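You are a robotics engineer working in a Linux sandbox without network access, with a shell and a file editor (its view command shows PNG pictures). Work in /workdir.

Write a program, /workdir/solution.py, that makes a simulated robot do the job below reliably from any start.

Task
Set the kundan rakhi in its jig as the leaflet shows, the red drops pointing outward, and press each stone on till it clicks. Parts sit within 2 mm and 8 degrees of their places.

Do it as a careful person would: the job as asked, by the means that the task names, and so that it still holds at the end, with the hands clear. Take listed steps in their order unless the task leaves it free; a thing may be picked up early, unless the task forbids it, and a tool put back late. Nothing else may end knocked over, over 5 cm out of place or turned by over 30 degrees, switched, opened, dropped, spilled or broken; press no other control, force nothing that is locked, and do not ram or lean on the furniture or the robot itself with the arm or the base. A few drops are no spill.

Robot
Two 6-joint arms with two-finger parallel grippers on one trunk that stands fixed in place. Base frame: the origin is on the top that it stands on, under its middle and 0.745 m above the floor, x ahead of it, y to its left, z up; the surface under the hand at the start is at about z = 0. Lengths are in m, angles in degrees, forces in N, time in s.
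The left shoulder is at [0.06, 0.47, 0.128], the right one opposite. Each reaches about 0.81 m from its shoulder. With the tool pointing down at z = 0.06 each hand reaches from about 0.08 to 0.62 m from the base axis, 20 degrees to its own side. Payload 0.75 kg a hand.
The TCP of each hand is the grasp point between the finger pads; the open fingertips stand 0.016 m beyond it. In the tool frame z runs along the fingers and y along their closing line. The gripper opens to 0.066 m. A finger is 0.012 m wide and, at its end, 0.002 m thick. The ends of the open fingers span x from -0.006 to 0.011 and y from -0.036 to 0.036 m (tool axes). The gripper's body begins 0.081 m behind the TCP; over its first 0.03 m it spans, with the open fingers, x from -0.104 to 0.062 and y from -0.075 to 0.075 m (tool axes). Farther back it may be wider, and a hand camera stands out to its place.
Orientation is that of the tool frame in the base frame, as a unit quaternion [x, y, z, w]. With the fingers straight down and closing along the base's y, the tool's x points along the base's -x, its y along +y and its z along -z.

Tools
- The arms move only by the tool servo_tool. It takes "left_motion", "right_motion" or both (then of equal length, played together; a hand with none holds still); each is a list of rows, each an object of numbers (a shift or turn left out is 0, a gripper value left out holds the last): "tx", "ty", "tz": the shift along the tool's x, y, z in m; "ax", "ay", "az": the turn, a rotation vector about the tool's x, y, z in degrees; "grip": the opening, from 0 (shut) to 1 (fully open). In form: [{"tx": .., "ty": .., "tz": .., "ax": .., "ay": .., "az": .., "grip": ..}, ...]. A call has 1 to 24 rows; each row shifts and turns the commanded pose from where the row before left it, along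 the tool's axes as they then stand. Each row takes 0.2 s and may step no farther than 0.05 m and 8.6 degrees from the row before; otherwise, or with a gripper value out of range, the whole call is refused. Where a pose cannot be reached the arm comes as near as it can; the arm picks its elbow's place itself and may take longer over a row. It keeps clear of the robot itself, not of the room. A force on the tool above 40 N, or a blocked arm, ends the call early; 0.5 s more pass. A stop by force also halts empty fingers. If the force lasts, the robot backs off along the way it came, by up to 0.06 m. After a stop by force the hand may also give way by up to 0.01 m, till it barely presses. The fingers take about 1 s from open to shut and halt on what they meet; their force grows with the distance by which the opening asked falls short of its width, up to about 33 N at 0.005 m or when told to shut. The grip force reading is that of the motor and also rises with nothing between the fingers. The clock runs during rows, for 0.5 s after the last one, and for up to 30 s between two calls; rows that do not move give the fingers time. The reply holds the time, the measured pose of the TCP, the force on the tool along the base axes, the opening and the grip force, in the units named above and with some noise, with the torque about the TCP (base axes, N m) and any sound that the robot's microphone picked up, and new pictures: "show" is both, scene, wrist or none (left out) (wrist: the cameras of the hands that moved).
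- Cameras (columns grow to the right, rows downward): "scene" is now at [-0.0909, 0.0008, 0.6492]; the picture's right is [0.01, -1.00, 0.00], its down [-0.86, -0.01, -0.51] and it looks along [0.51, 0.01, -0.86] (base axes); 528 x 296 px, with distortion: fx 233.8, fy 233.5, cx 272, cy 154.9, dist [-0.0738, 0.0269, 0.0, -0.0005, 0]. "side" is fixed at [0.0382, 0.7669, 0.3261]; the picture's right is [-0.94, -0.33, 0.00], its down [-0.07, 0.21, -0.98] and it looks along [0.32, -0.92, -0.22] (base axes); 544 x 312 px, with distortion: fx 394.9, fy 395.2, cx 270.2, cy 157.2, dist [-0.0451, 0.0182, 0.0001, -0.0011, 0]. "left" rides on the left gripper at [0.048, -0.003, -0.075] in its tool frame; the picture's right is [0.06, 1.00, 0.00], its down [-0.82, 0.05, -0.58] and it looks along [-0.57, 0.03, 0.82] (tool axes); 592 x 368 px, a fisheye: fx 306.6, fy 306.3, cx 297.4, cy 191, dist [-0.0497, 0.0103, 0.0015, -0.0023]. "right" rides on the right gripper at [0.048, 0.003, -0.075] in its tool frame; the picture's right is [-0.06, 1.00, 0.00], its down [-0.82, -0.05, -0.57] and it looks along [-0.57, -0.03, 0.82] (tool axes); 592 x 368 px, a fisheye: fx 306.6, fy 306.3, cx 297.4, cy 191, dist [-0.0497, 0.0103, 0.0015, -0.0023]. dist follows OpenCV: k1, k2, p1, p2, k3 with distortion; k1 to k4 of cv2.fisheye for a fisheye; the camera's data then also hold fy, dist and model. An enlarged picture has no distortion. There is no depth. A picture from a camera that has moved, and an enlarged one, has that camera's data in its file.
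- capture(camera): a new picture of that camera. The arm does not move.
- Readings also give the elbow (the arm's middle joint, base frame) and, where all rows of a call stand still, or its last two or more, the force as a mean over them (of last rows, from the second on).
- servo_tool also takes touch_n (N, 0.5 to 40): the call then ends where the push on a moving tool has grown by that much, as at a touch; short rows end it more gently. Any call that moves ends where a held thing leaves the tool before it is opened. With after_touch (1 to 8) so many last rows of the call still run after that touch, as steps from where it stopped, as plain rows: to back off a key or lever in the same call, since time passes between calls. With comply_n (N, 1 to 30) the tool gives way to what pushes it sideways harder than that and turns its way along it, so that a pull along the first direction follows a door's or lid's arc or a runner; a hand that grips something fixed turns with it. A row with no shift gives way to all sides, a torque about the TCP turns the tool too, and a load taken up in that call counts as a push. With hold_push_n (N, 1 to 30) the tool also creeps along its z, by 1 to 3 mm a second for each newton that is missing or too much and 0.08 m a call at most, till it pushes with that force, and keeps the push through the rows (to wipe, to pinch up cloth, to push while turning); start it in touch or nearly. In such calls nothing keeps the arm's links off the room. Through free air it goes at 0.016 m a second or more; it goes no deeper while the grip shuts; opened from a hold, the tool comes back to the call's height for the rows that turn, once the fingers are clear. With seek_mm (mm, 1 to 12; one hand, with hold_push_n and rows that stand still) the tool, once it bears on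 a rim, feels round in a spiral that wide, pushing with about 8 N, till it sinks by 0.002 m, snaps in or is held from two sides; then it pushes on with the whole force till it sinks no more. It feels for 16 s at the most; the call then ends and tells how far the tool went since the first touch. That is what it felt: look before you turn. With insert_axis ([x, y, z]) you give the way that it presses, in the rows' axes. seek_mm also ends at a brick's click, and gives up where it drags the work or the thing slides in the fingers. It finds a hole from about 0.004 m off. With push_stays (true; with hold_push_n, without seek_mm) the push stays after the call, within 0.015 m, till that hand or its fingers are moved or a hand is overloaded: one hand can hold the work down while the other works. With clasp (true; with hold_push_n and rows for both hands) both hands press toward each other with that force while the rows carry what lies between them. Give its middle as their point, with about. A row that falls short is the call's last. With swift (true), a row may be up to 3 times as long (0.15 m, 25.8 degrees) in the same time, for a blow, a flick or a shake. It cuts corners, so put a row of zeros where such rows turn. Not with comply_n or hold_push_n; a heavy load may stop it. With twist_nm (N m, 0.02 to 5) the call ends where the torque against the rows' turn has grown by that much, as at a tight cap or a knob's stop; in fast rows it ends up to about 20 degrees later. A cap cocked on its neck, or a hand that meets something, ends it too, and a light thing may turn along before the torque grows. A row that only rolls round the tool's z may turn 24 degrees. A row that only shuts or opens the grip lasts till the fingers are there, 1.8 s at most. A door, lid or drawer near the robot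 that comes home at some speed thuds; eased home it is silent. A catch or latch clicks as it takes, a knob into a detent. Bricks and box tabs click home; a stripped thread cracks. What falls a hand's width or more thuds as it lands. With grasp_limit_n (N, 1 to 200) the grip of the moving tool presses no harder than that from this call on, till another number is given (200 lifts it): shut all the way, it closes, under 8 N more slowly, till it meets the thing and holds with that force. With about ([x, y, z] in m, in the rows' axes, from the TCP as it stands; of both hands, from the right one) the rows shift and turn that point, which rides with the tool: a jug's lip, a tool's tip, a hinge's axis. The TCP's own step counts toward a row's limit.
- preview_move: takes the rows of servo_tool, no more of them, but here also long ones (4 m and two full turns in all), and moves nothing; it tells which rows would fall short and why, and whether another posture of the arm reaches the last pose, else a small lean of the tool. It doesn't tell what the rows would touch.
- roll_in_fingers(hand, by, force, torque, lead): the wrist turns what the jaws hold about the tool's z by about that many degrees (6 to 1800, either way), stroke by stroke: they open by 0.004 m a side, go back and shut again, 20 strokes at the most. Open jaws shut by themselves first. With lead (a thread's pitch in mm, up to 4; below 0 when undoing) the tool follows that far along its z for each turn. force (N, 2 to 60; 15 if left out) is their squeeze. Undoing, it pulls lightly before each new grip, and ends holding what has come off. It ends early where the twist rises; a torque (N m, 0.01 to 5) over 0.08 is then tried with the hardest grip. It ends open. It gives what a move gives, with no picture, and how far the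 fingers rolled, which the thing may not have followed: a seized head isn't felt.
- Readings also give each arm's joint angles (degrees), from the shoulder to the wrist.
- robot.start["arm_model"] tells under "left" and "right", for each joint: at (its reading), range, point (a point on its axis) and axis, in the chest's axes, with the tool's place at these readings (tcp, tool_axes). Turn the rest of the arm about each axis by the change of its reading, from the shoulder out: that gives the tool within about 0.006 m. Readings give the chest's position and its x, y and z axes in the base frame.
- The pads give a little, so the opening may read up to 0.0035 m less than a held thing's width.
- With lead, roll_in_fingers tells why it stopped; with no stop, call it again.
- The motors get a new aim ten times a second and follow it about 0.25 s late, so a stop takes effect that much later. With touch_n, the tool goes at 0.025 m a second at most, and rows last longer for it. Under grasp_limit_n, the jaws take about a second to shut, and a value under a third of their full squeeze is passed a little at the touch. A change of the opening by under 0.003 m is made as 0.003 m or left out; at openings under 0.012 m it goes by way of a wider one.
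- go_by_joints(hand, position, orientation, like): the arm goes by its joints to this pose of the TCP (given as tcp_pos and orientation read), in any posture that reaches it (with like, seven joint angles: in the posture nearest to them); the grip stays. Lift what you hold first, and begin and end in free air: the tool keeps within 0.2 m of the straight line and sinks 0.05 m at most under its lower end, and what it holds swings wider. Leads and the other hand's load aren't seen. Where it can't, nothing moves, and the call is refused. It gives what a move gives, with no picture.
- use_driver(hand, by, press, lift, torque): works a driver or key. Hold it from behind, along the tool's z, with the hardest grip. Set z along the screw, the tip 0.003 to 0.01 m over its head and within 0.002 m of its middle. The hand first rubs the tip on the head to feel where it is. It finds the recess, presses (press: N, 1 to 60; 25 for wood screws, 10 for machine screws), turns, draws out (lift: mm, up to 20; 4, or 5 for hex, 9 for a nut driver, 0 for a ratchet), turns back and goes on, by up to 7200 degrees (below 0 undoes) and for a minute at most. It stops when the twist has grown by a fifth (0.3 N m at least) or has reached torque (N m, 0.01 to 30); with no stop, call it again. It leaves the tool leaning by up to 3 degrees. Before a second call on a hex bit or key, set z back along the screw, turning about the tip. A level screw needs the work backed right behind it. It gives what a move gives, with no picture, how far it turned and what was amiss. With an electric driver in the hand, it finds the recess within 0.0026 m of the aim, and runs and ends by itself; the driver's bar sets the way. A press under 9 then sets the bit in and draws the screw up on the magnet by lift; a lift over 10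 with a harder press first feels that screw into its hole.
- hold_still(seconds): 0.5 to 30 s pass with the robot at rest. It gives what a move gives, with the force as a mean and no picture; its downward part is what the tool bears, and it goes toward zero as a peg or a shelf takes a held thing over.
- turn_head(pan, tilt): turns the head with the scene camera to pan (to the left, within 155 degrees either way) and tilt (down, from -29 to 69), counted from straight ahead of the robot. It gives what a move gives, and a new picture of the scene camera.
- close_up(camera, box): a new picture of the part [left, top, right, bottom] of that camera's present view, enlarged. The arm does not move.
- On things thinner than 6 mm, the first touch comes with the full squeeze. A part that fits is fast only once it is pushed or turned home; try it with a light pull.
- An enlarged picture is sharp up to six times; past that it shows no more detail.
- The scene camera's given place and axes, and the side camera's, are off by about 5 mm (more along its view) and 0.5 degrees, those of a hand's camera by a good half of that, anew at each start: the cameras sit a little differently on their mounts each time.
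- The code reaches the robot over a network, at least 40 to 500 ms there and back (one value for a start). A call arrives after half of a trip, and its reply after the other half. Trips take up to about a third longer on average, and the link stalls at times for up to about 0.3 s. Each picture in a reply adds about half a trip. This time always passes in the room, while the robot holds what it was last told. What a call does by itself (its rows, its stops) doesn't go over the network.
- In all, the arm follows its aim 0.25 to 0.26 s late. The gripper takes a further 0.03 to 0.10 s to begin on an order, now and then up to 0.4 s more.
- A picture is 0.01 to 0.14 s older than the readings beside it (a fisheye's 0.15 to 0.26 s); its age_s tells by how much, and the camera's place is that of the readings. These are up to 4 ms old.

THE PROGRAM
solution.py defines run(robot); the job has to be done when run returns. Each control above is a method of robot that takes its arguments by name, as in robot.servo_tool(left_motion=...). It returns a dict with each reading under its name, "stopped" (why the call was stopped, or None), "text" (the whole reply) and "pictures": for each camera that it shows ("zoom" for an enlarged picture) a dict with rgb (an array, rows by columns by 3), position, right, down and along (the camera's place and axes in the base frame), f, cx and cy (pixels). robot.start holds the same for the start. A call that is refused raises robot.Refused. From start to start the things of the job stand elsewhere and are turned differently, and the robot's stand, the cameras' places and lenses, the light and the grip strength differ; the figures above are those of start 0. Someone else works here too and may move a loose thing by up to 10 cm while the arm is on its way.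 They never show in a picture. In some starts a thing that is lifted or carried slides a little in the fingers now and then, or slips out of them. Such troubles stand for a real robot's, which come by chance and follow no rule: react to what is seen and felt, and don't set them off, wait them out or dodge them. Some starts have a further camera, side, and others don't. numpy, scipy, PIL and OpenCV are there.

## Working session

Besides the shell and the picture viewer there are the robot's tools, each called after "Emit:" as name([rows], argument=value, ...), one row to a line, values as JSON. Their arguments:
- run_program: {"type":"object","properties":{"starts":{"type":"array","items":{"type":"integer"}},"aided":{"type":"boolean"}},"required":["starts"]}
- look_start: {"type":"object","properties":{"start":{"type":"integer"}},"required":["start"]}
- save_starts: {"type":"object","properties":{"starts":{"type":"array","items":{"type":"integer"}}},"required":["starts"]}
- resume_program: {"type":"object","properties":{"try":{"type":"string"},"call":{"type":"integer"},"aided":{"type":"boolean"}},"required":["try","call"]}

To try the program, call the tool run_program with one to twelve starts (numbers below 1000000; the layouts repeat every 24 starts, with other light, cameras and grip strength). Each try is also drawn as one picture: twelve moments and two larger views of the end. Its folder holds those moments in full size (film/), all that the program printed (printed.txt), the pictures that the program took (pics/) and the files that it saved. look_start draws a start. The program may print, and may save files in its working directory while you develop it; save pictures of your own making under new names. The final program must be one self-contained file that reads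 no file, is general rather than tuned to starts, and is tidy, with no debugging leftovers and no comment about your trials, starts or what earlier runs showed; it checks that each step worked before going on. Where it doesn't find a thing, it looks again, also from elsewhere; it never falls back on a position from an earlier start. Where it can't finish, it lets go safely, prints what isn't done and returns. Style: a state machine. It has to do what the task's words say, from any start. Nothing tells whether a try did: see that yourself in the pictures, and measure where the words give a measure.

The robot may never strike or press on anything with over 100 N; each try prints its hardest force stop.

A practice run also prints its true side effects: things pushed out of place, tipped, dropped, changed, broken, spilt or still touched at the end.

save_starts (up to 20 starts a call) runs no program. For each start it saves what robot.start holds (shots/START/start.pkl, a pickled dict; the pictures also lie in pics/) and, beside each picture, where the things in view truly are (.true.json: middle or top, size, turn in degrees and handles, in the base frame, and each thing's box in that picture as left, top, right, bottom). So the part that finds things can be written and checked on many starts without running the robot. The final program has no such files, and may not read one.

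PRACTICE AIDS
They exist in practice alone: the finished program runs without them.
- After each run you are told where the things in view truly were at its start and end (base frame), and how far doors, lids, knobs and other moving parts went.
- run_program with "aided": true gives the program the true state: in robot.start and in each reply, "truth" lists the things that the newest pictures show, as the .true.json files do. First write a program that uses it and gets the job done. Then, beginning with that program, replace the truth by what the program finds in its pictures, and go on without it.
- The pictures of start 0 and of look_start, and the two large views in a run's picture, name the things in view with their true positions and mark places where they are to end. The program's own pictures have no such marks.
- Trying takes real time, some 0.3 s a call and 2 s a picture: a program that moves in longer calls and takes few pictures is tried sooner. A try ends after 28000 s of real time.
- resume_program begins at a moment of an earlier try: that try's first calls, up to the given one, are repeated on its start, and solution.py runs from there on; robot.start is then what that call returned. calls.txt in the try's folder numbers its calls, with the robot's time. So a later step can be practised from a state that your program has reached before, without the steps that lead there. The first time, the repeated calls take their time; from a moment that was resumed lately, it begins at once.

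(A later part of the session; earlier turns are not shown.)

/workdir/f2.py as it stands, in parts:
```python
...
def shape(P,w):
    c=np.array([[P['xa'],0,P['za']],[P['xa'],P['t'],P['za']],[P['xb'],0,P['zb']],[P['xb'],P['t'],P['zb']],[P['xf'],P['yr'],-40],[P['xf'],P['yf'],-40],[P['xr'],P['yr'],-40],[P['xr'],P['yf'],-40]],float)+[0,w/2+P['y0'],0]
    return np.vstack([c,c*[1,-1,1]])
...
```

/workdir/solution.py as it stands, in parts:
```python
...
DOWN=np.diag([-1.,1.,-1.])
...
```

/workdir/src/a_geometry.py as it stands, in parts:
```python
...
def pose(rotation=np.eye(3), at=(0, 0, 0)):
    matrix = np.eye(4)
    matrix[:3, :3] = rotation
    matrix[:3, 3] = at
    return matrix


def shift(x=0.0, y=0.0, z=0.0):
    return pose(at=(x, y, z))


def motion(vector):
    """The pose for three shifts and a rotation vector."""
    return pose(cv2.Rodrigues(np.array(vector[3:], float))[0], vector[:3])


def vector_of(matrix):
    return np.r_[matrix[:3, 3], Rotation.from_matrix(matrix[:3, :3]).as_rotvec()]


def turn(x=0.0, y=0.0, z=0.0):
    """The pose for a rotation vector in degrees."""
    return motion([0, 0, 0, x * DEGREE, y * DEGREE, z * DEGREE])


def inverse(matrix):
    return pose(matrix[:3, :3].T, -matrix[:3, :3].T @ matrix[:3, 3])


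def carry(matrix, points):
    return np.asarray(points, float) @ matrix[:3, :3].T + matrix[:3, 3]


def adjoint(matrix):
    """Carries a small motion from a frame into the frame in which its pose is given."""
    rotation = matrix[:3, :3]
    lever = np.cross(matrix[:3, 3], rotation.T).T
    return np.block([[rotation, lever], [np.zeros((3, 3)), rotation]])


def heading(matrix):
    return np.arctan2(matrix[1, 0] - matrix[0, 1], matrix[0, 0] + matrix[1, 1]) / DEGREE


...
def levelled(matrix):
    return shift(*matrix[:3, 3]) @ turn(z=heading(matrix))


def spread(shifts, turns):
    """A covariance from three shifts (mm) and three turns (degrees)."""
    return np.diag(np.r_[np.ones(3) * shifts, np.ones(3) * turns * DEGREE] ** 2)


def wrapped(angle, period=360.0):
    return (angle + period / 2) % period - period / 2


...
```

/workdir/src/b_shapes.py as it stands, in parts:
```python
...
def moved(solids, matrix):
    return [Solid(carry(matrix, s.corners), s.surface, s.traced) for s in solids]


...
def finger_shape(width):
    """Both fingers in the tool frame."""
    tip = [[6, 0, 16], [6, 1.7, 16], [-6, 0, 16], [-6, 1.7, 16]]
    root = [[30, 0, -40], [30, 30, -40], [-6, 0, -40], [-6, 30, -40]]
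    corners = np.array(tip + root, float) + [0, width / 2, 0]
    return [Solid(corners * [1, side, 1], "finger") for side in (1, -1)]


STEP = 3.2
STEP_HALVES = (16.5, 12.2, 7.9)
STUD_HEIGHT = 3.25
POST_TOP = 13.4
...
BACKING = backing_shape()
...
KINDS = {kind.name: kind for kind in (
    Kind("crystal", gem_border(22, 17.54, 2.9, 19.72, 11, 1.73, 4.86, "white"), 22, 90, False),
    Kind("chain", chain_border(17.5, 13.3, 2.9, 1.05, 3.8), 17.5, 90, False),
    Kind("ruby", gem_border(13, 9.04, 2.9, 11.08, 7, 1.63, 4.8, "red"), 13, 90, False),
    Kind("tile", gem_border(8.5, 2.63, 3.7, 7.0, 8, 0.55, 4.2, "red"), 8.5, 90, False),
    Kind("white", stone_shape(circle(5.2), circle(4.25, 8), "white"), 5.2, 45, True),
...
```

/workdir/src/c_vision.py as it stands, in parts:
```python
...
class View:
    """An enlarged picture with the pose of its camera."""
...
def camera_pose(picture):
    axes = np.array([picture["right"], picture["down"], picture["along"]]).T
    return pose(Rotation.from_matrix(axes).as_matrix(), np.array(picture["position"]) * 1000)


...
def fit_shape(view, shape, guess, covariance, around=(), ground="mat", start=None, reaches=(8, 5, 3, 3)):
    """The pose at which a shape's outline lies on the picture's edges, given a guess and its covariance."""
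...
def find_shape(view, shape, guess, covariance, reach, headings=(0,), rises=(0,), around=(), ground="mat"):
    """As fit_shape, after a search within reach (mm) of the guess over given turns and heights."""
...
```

```bash
cd /workdir && python3 - <<'EOF'
s=open('src/b_shapes.py').read()
s=s.replace('''    tip = [[6, 0, 16], [6, 1.7, 16], [-6, 0, 16], [-6, 1.7, 16]]
    root = [[30, 0, -40], [30, 30, -40], [-6, 0, -40], [-6, 30, -40]]
''','''    tip = product((8.93, -1.15), (0, 1.53), [15.9])
    root = product((21.0, -16.4), (3.8, 25.0), [-40])
''').replace("np.array(tip + root, float)","np.array([*tip, *root])")
s=s.replace("STEP = 3.2\n","FINGERTIP = np.array([3.9, 0, 15.9])\nSTEP = 3.2\n")
open('src/b_shapes.py','w').write(s)
EOF
cat > src/d_arm.py <<'EOF'


# ----------------------------------------------------------------------- arms

FULL_OPENING = 66.0
WRIST_TO_TCP = 200.0
FRICTION_BAND = np.array([0.15, 0.7, 0.45, 0.15, 0.15, 0.15]) * DEGREE
COMPLIANCE = 1 / np.array([43e3, 265e3, 227e3, 10.4e3, 37.1e3, 10.4e3])


class Chain:
    """The kinematics of one arm."""

    def __init__(self, model, chest):
        self.used = [k for k, axis in enumerate(model["axis"]) if any(axis)]
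        self.rest = np.array(model["at"])[self.used] * DEGREE
        self.points = (np.array(model["point"])[self.used] + chest) * 1000
        axes = np.array(model["axis"])[self.used]
        self.axes = axes / np.linalg.norm(axes, axis=1, keepdims=True)
        self.limits = np.array(model["range"])[self.used] * DEGREE
        self.home = pose(Rotation.from_matrix(np.array(model["tool_axes"]).T).as_matrix(),
                         (np.array(model["tcp"]) + chest) * 1000)
        self.shoulder = self.points[1]

    def forward(self, joints):
        """The tool's pose, and its motion about the base's origin for each joint."""
        link, axes, points = np.eye(4), [], []
        for axis, point, angle in zip(self.axes, self.points, joints - self.rest):
            axes.append(link[:3, :3] @ axis)
            points.append(link[:3, :3] @ point + link[:3, 3])
            rotation = cv2.Rodrigues(axis * angle)[0]
            link = link @ pose(rotation, point - rotation @ point)
        return link @ self.home, np.c_[np.cross(points, axes), axes].T

    def tool(self, joints):
        return self.forward(joints)[0]

    def stretch(self, tool):
        return np.linalg.norm(carry(tool, (0, 0, -WRIST_TO_TCP)) - self.shoulder)

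    def solve(self, goal, joints=None):
        """The joint angles for a tool pose, or None."""
        if joints is None:
            toward = goal[:2, 3] - self.shoulder[:2]
            joints = np.array([np.arctan2(toward[1], toward[0]) * self.axes[0, 2], 0.4, 1.3, 0, 1.4, 0])
            joints[5] = heading(inverse(self.tool(joints)) @ goal) * DEGREE * np.sign(
                self.axes[5] @ self.home[:3, 2])
        for _ in range(40):
            tool, jacobian = self.forward(joints)
            miss = vector_of(inverse(tool) @ goal)
            if abs(miss).max() < 1e-5:
                return np.r_[joints[:5], wrapped(joints[5], 2 * np.pi)]
            step = np.linalg.lstsq(adjoint(inverse(tool)) @ jacobian, miss, rcond=None)[0]
            joints = joints + step * min(1, 0.4 / abs(step).max())
        return None


class Arm:
    """One arm with its gripper and camera. Poses are true ones: the readings, less their errors."""

    def __init__(self, robot, side):
        self.robot, self.side = robot, side
        self.chain = Chain(robot.start["arm_model"][side], np.array(robot.start["chest position"]))
        self.lens = robot.start["pictures"][side]
        self.take(robot.start)
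        self.given_mount = inverse(self.chain.tool(self.joints)) @ camera_pose(self.lens)
        self.mount = self.given_mount
        self.offsets = np.zeros(6)
        self.lead = np.zeros(6)

    def take(self, reply):
        self.reply = reply
        read = pose(Rotation.from_quat(reply[self.side + "_orientation"]).as_matrix(),
                    np.array(reply[self.side + "_tcp_pos"]) * 1000)
        rounded = np.array(reply[self.side + "_joint angles"])[self.chain.used] * DEGREE
        exact = self.chain.solve(read, rounded)
        self.joints = rounded if exact is None else exact
        self.width = reply[self.side + "_width"] * 1000

    @property
    def tool(self):
        return self.chain.tool(self.joints + self.offsets)

    def joints_for(self, goal, stretch=590.0, margin=3.0):
        """The readings at which the tool has a pose, or None if it is out of reach."""
        joints = self.chain.solve(goal) if self.chain.stretch(goal) <= stretch else None
        if joints is None:
            return None
        joints = wrapped(joints - self.offsets, 2 * np.pi)
        low, high = self.chain.limits.T
        return joints if ((joints > low + margin * DEGREE) & (joints < high - margin * DEGREE)).all() else None

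    def run(self, aims, opening=None, rest=1, **options):
        """Plays a path of aims, given as joint angles; the motors' aim leads the joints by self.lead."""
        before = self.chain.tool(self.joints + self.lead)
        rows = []
        for aim in aims:
            after = self.chain.tool(aim)
            whole = vector_of(inverse(before) @ after)
            count = int(max(np.linalg.norm(whole[:3]) / 45, np.linalg.norm(whole[3:]) / (8 * DEGREE))) + 1
            step = motion(np.r_[0, 0, 0, whole[3:] / count])[:3, :3]
            ahead = whole[:3] / count
            for _ in range(count):
                values = np.r_[ahead / 1000, whole[3:] / count / DEGREE]
                rows.append(dict(zip(("tx", "ty", "tz", "ax", "ay", "az"), values.tolist())))
                ahead = step.T @ ahead
            before = after
        rows += [{"tx": 0.0} for _ in range(rest)]
        if opening is not None:
            rows[0]["grip"] = float(np.clip(opening / FULL_OPENING, 0, 1))
        last_aim = aims[-1] if len(aims) else self.joints + self.lead
        while rows:
            self.take(self.robot.servo_tool(**{self.side + "_motion": rows[:24]}, **options))
            rows = [] if self.reply["stopped"] else rows[24:]
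        self.lead = last_aim - self.joints

    def slip_to(self, joints, path=(), **options):
        """Moves to given readings, aiming past them by what friction holds back."""
        start = self.joints
        way = joints - (path[-1] if len(path) else start)
        moving = abs(way) > 0.03 * DEGREE
        edge = np.sign(way) * FRICTION_BAND
        lead = np.where(moving, np.sign(way) * np.maximum(FRICTION_BAND, np.sign(way) * self.lead), self.lead)
        self.run([*path, joints + (edge if len(path) else lead)], **options)
        went = self.joints - start
        slid = (abs(went) > 0.1 * DEGREE) | bool(len(path))
        self.lead = np.where(slid, np.sign(way if len(path) else went) * FRICTION_BAND, self.lead)

    def go(self, goal, opening=None):
        """Moves in a straight line, turning the wrist the way its joints allow."""
        joints = self.joints_for(goal, stretch=600, margin=1)
        start, here = self.joints, self.tool
        count = int(max(np.linalg.norm(goal[:3, 3] - here[:3, 3]) / 35, abs(joints - start).max() / (7 * DEGREE))) + 1
        path = []
        for share in np.arange(1, count) / count:
            between = start + (joints - start) * share
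            turned = self.chain.tool(between + self.offsets)[:3, :3]
            at = here[:3, 3] + (goal[:3, 3] - here[:3, 3]) * share
            exact = self.chain.solve(pose(turned, at), between + self.offsets)
            path.append(between if exact is None else between + wrapped(exact - self.offsets - between, 2 * np.pi))
        self.slip_to(joints, path, opening=opening)

    def miss(self, goal, point):
        """How far a point of the tool lies from where it would be at a pose, and the turn between."""
        tool = self.tool
        return carry(tool, point) - carry(goal, point), vector_of(tool @ inverse(goal))[3:] / DEGREE

    def settle(self, goal, point=FINGERTIP, aside=0.4, height=0.5, angle=0.8, tries=14):
        """Corrects until a point of the tool is where it would be at a pose."""
        joints = self.joints_for(goal, stretch=600, margin=1)
        for _ in range(tries):
            gap, twist = self.miss(goal, point)
            if np.hypot(*gap[:2]) < aside and abs(gap[2]) < height and np.linalg.norm(twist) < angle:
                return True
            self.slip_to(joints, rest=0)
        return False

    def grip(self, opening, **options):
        self.run([], opening=opening, rest=4, **options)

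    def look(self, point, radius):
        """An enlarged picture of what lies within a radius of a point."""
        seen = carry(inverse(self.tool @ self.mount), point)
        angle = np.arctan2(np.hypot(*seen[:2]), seen[2])
        angle *= 1 + np.dot(self.lens["dist"], angle ** np.array([2, 4, 6, 8]))
        middle = [self.lens["cx"], self.lens["cy"]] + self.lens["f"] * angle * seen[:2] / np.hypot(*seen[:2])
        size = np.array(self.lens["rgb"].shape[1::-1])
        half = int(np.clip(self.lens["f"] * np.arctan2(radius, np.linalg.norm(seen)), 40, size.min() / 2))
        middle = np.clip(np.round(middle), half, size - half).astype(int)
        box = np.r_[middle - half, middle + half].tolist()
        view = View(self.robot.close_up(camera=self.side, box=box)["pictures"]["zoom"])
        exact = self.chain.solve(view.camera @ inverse(self.given_mount), self.joints)
        if exact is not None:
            self.lead, self.joints = self.lead + self.joints - exact, exact
        view.camera = self.tool @ self.mount
        return view

    def fingers(self):
        return moved(finger_shape(self.width), self.tool)


class Calibration:
    """Finds the backing's place, the joints' zero errors and the cameras' mounts from all sightings."""

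    def __init__(self, arms, backing):
        self.arms, self.backing, self.first = arms, backing, backing
        self.sightings = []

    def add(self, arm, view, fit, of_fingers=False):
        slack = spread(0.1, 0.3) if of_fingers else spread(0.2, 0.15)
        weight = fit.information @ np.linalg.inv(np.eye(6) + slack @ fit.information)
        self.sightings.append((arm, None if of_fingers else arm.joints, inverse(view.camera) @ fit.pose, weight))
        for _ in range(3):
            self.improve()
        view.camera = arm.tool @ arm.mount

    def improve(self):
        count = 6 + 12 * len(self.arms)
        own = {arm: np.arange(6, 18) + 12 * k for k, arm in enumerate(self.arms)}
        sigmas = np.r_[10, 10, 10, 1e-5, 1e-5, 1.0,
                       np.tile(np.r_[[3 * DEGREE] * 6, [4] * 3, [0.35 * DEGREE] * 3], len(self.arms))]
        state = np.concatenate([vector_of(inverse(self.first) @ self.backing)] + [
            np.r_[arm.offsets, vector_of(inverse(arm.given_mount) @ arm.mount)] for arm in self.arms])
        normal, gradient = np.diag(sigmas ** -2), state / sigmas ** 2
        for arm, joints, seen, weight in self.sightings:
            jacobian = np.zeros((6, count))
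            jacobian[:, own[arm][6:]] = adjoint(inverse(seen))
            if joints is None:
                miss = vector_of(arm.mount @ seen)
            else:
                tool, motions = arm.chain.forward(joints + arm.offsets)
                miss = vector_of(inverse(self.backing) @ tool @ arm.mount @ seen)
                jacobian[:, own[arm][:6]] = adjoint(inverse(self.backing)) @ motions
                jacobian[:, :6] = -np.eye(6)
            trust = weight / (1 + miss @ weight @ miss / 50)
            normal += jacobian.T @ trust @ jacobian
            gradient += jacobian.T @ trust @ miss
        step = -np.linalg.solve(normal, gradient)
        self.backing = self.backing @ motion(step[:6])
        for arm in self.arms:
            arm.offsets = arm.offsets + step[own[arm][:6]]
            arm.mount = arm.mount @ motion(step[own[arm][6:]])
EOF
cat > rec.py <<'EOF'


import pickle, os
np.set_printoptions(precision=2, suppress=True, linewidth=200)
class Rec:
    def __init__(s, robot):
        s._r = robot; s.start = robot.start; s.Refused = robot.Refused; s.note = None
        s.log = [('start', {}, robot.start, None)]; s.out = open('notes.txt', 'w'); s.now = robot.start.get('t', 0); s.keep = []
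    def __getattr__(s, n):
        f = getattr(s._r, n)
        def g(**kw):
            r = f(**kw); d = dict(r)
            d['pictures'] = {c: {k: v for k, v in p.items() if k != 'rgb'} for c, p in r.get('pictures', {}).items()}
            s.log.append((n, kw, d, s.note)); s.now = r.get('t', s.now); return r
        return g
    def say(s, *a):
        print('[%d %.0fs]' % (len(s.log) - 1, s.now), *a, file=s.out, flush=True)
    def save(s): pickle.dump(s.log, open('log.pkl', 'wb')); pickle.dump(s.keep, open('keep.pkl', 'wb'))
def deg(v): return np.r_[v[:3], np.degrees(v[3:])]
EOF
cat > x1.py <<'EOF'
def run(robot):
    robot=Rec(robot)
    try: Exp(robot).main()
    finally: robot.save()
class Base:
    def __init__(s,robot):
        s.robot=robot;s.say=robot.say
        s.arms=[Arm(robot,'left'),Arm(robot,'right')]
        s.truth=robot.start['truth']
        B=np.array([t['centre'] for t in s.truth if t['name']=='rakhi backing'][0])*1e3;B[2]=27
        s.cal=Calibration(s.arms,shift(*B));s.seated=[]
    def keep(s,tag,arm,view,**kw):
        s.robot.keep.append(dict(tag=tag,call=len(s.robot.log)-1,side=arm.side,joints=arm.joints,width=arm.width,camera=view.camera,tool=arm.tool,backing=s.cal.backing,**kw))
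    def park(s,a):
        t=a.tool
        if t[2,3]<150:
            up=shift(0,0,150-t[2,3])@t
            if a.joints_for(up) is not None: a.go(up)
        a.go(shift(330,a.chain.shoulder[1]*.9,230)@DOWN)
    def scene(s): return moved(BACKING+s.seated,s.cal.backing)
    def calibrate(s,a):
        B=s.cal.backing[:3,3];sg=1 if a.side=='left' else -1
        cands=[]
        for yaw,(tx,ty),d in product(range(-180,180,30),[(0,0),(20,0),(-20,0),(0,20),(0,-25),(15,-20),(-15,-20)],(150,)):
            R=turn(z=yaw)@DOWN@turn(tx,ty)
            aim=a.given_mount[:3,3]+a.given_mount[:3,:3]@np.array([0,-.18,1])*d
            T=shift(*B)@R@shift(*-aim);q=a.joints_for(T,575,10)
            if q is not None and carry(T,FINGERTIP)[2]>B[2]+40: cands.append((q,T))
        s.say(len(cands),'candidates')
        chosen=[min(cands,key=lambda c:abs(c[0][5]-a.joints[5])+abs(c[0][3]))]
        while len(chosen)<7: chosen.append(max(cands,key=lambda c:min(np.linalg.norm((c[0]-o[0])*[1,1,1,1,1,.3]) for o in chosen)))
        chosen=chosen[:1]+sorted(chosen[1:],key=lambda c:c[0][5])
        for k,(q,T) in enumerate(chosen):
            if k==0:
                up=shift(0,0,60)@T
                if a.joints_for(up) is not None: a.go(up,66)
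            a.go(T);v=a.look(s.cal.backing[:3,3],62)
            if k==0: f=find_shape(v,BACKING,s.cal.backing,spread(15,6),25,(-8,-4,0,4,8),(-15,-10,-5,0,5,10,15),a.fingers());f=fit_shape(v,BACKING,f.pose,spread(15,6),a.fingers(),reaches=(14,8,5,3,3))
            else: f=find_shape(v,BACKING,s.cal.backing,spread(5,3),10,(-2,0,2),(-4,0,4),a.fingers())
            s.say('view',k,deg(vector_of(inverse(s.cal.backing)@f.pose)),round(f.support,2),f.edges);s.keep('backing',a,v,pose=f.pose)
            if f.support>.5: s.cal.add(a,v,f)
            if k==0:
                for w in(45,20):
                    aim=a.mount[:3,3]+(FINGERTIP-a.mount[:3,3])*1.55
                    T2=shift(*s.cal.backing[:3,3])@pose(T[:3,:3])@shift(*-aim)
                    a.go(T2);a.grip(w);v=a.look(carry(a.tool,FINGERTIP),32)
                    f=find_shape(v,finger_shape(a.width),a.tool,spread(4,.4),10,around=s.scene())
                    s.say('fingers',deg(vector_of(inverse(a.tool)@f.pose)),round(f.support,2),f.edges);s.keep('fingers',a,v,pose=f.pose)
                    if f.support>.5: s.cal.add(a,v,f,True)
                a.grip(66)
        s.say(a.side,'offsets',np.degrees(a.offsets),'mount',deg(vector_of(inverse(a.given_mount)@a.mount)),'B',deg(vector_of(s.cal.backing)))
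    def travel(s,a,T,opening=None,z=90):
        t=a.tool
        if t[2,3]<z: a.go(shift(0,0,z-t[2,3])@t)
        a.go(shift(0,0,max(0,z-T[2,3]))@T,opening);a.go(T)
    def state(s,a): return dict(F=a.reply[a.side+'_wrist_force'],w=round(a.width,1),g=a.reply[a.side+'_gripper_force'],stop=a.reply['stopped'],extra=[l for l in a.reply['text'].split('\n') if not l.startswith(('left','right','t:','chest','head'))])
    def settle(s,a,T,point=FINGERTIP,**kw):
        n=len(s.robot.log);ok=a.settle(T,point,**kw);g,t=a.miss(T,point);s.say('  settle',ok,len(s.robot.log)-n,g,t)
    def pick(s,a,kind,P,grasp):
        s.travel(a,shift(0,0,30)@P@grasp,2*kind.half+12)
        for h,reach in((10,10),(0,3)):
            v=a.look(P[:3,3],kind.half*1.5+reach)
            f=find_shape(v,kind.shape,P,spread(4,(.4,.4,5)),reach,around=a.fingers())
            s.say('part',kind.name,deg(vector_of(inverse(P)@f.pose)),f.pose[:3,3],round(f.support,2),f.edges);s.keep('part',a,v,pose=f.pose,kind=kind.name)
            P=levelled(f.pose)
            if kind.period==45: P=shift(*P[:3,3])
            T=shift(0,0,h)@P@grasp
            if h: a.go(T);s.settle(a,T,aside=.8,height=1)
            else: s.settle(a,T,aside=.7,height=.35)
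        a.grip(0);s.say('closed',s.state(a))
        held=inverse(a.tool)@P
        v=a.look(P[:3,3],kind.half*1.5+3);f=find_shape(v,kind.shape,P,spread(1,2),3,around=a.fingers())
        s.say('gripped',deg(vector_of(grasp@inverse(a.tool)@f.pose)),round(f.support,2));s.keep('gripped',a,v,pose=f.pose,kind=kind.name)
        a.go(shift(0,0,30)@a.tool);s.say('lifted',s.state(a))
        return s.inhand(a,kind,inverse(grasp),grasp)
    def inhand(s,a,kind,held,grasp,around=[]):
        P=a.tool@held
        v=a.look(P[:3,3],kind.half*1.5+3);f=find_shape(v,kind.shape,P,spread(1,2),3,around=a.fingers()+around)
        s.say('in hand',deg(vector_of(grasp@inverse(a.tool)@f.pose)),round(f.support,2));s.keep('held',a,v,pose=f.pose,kind=kind.name)
        return inverse(a.tool)@f.pose
    def aim(s,a,kind,held,seat,h):
        B=s.cal.backing;T=shift(0,0,h+10)@B@seat@inverse(held);s.travel(a,T)
        for hh in (h+3,h):
            v=a.look(B[:3,3],58)
            f=find_shape(v,BACKING+s.seated,s.cal.backing,spread(1,.4),3,around=a.fingers()+moved(kind.shape,a.tool@held))
            s.say('backing',deg(vector_of(inverse(s.cal.backing)@f.pose)),round(f.support,2),f.edges);s.keep('aim',a,v,pose=f.pose,kind=kind.name,held=held)
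            B=levelled(f.pose);T=shift(0,0,hh)@B@seat@inverse(held)
            s.settle(a,T,held[:3,3],aside=.35 if hh==h else .8,height=.7)
        return B@seat
    def push(s,a,force,point,**kw):
        tool,Jm=a.chain.forward(a.joints+a.offsets);p=carry(tool,point);F=np.array([0,0,-force])
        a.run([a.joints+a.lead+COMPLIANCE*(Jm.T@np.r_[F,np.cross(p,F)])],**kw)
    def where(s,a,held,S): return deg(vector_of(inverse(S)@a.tool@held))
class Exp(Base):
    def main(s):
        L,R=s.arms
        for a in s.arms: s.park(a)
        for a in s.arms: s.calibrate(a);s.park(a)
        def at(name,k=0):
            c=np.array([t['centre'] for t in s.truth if t['name']==name][k])*1e3;c[2]=20;return shift(*c)
        for name,tn,z in(('crystal','crystal border',0),('chain','ball chain border',3.2),('ruby','ruby border',6.4),('tile','centre tile',9.6)):
            kind=KINDS[name];grasp=shift(0,0,.7)@DOWN@shift(*-FINGERTIP);a=L
            held=s.pick(a,kind,at(tn),grasp)
            seat=shift(0,0,z)@turn(z=-45);S=s.aim(a,kind,held,seat,5.5 if name!='tile' else 8.5)
            for k in range(7):
                s.push(a,1.5,held[:3,3]);s.say('  push',k,s.where(a,held,S),s.state(a))
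            s.inhand(a,kind,held,grasp,s.scene())
            a.grip(2*kind.half+4);s.say('opened',s.state(a))
            a.lead=np.clip(a.lead,-3*FRICTION_BAND,3*FRICTION_BAND) if False else a.lead
            T=shift(0,0,30)@a.tool;q=a.joints_for(T);a.run([q-FRICTION_BAND*[0,1,0,0,0,0]]);a.lead=-FRICTION_BAND*[0,1,0,0,0,0];a.grip(66)
            v=a.look(S[:3,3],40);f=find_shape(v,kind.shape,S,spread(2,5),4,around=a.fingers()+s.scene())
            s.say('seated',deg(vector_of(inverse(S)@f.pose)),round(f.support,2));s.keep('seated',a,v,pose=f.pose,kind=name)
            s.seated+=moved(kind.shape,seat)
        s.park(L)
        for name,P,seat in(('white',at('round stone',4),shift(0,0,POST_TOP)),('drop',at('drop stone',0),turn(z=-45)@shift(28.5)),('green',at('round stone',2),turn(z=-90)@shift(37.55))):
            kind=KINDS[name];grasp=shift(0,0,1.2)@DOWN@shift(*-FINGERTIP);a=R
            held=s.pick(a,kind,P,grasp);S=s.aim(a,kind,held,seat,5.5)
            for k in range(16):
                s.push(a,1.5 if k<6 else 3,held[:3,3]);s.say('  push',k,s.where(a,held,S),s.state(a))
            s.inhand(a,kind,held,grasp,s.scene())
            a.run([a.joints]);s.say('  relaxed',s.where(a,held,S),s.state(a))
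            a.grip(15);s.say('opened',s.state(a))
            T=shift(0,0,30)@a.tool;q=a.joints_for(T);a.run([q-FRICTION_BAND*[0,1,0,0,0,0]]);a.lead=-FRICTION_BAND*[0,1,0,0,0,0];a.grip(40)
            v=a.look(S[:3,3],15);f=find_shape(v,kind.shape,S,spread(2,5),4,around=a.fingers()+s.scene())
            s.say('seated',deg(vector_of(inverse(S)@f.pose)),round(f.support,2));s.keep('seated',a,v,pose=f.pose,kind=name)
            s.seated+=moved(kind.shape,seat)
        s.park(R)
EOF
cat src/[a-d]_*.py rec.py x1.py > solution.py; python3 -c "import solution"
```

```text
(no output)
```

Emit:
run_program(starts=[9], aided=true)

```text
start 9: the program ran to its end; ended at 500 s after 461 calls; force stops 1, the hardest at 45 N; side effects: none; picture: runs/010_start9/film.png
truly, at the start (base frame, m): crystal border middle [0.385, 0.145, 0.023], turned -90.0 degrees; ball chain border middle [0.303, 0.22, 0.023], turned -90.0 degrees; ruby border middle [0.385, 0.22, 0.023], turned -90.0 degrees; centre tile middle [0.315, 0.147, 0.022], turned -90.0 degrees; drop stone middle [0.408, -0.095, 0.024], turned 0.0 degrees; drop stone middle [0.408, -0.175, 0.024], turned 0.0 degrees; drop stone middle [0.364, -0.135, 0.024], turned 0.0 degrees; drop stone middle [0.32, -0.215, 0.024], turned 0.0 degrees; round stone middle [0.405, -0.135, 0.024], turned -90.0 degrees; round stone middle [0.361, -0.215, 0.024], turned -90.0 degrees; round stone middle [0.317, -0.095, 0.024], turned -90.0 degrees; round stone middle [0.317, -0.175, 0.024], turned -90.0 degrees; round stone middle [0.361, -0.175, 0.024], turned -90.0 degrees; rakhi backing middle [0.298, 0.015, 0.034], turned -90.0 degrees; rakhi tie middle [0.255, 0.119, 0.014]; rakhi board middle [0.323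, 0.015, 0.014], turned -90.0 degrees
truly, at the end (base frame, m): crystal border middle [0.309, 0.027, 0.031], turned -125.0 degrees; ball chain border middle [0.309, 0.027, 0.034], turned -125.0 degrees; ruby border middle [0.309, 0.027, 0.037], turned -125.0 degrees; centre tile middle [0.309, 0.026, 0.04], turned -125.0 degrees; drop stone middle [0.334, 0.009, 0.033], turned -39.0 degrees; drop stone middle [0.408, -0.175, 0.024], turned 0.0 degrees; drop stone middle [0.364, -0.135, 0.024], turned 0.0 degrees; drop stone middle [0.32, -0.215, 0.024], turned 0.0 degrees; round stone middle [0.405, -0.135, 0.024], turned -90.0 degrees; round stone middle [0.361, -0.215, 0.024], turned -90.0 degrees; round stone middle [0.293, -0.033, 0.028], turned -180.0 degrees; round stone middle [0.317, -0.175, 0.024], turned -90.0 degrees; round stone middle [0.309, 0.026, 0.046], turned -81.0 degrees; orange t-shirt middle [0.321, 0.454, 0.032], its own corners (two of the hem, then the upper outer ends) [[0.242, 0.45, 0.001], [0.314, 0.458, 0.001], [0.37, 0.356, 0.001], [0.266, 0.531, 0.001]], the middle of its top edge [0.405, 0.432, 0.005], 20% lying open; rakhi tie middle [0.258, 0.124, 0.014]; rakhi tie middle [0.279, -0.071, 0.014]
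```

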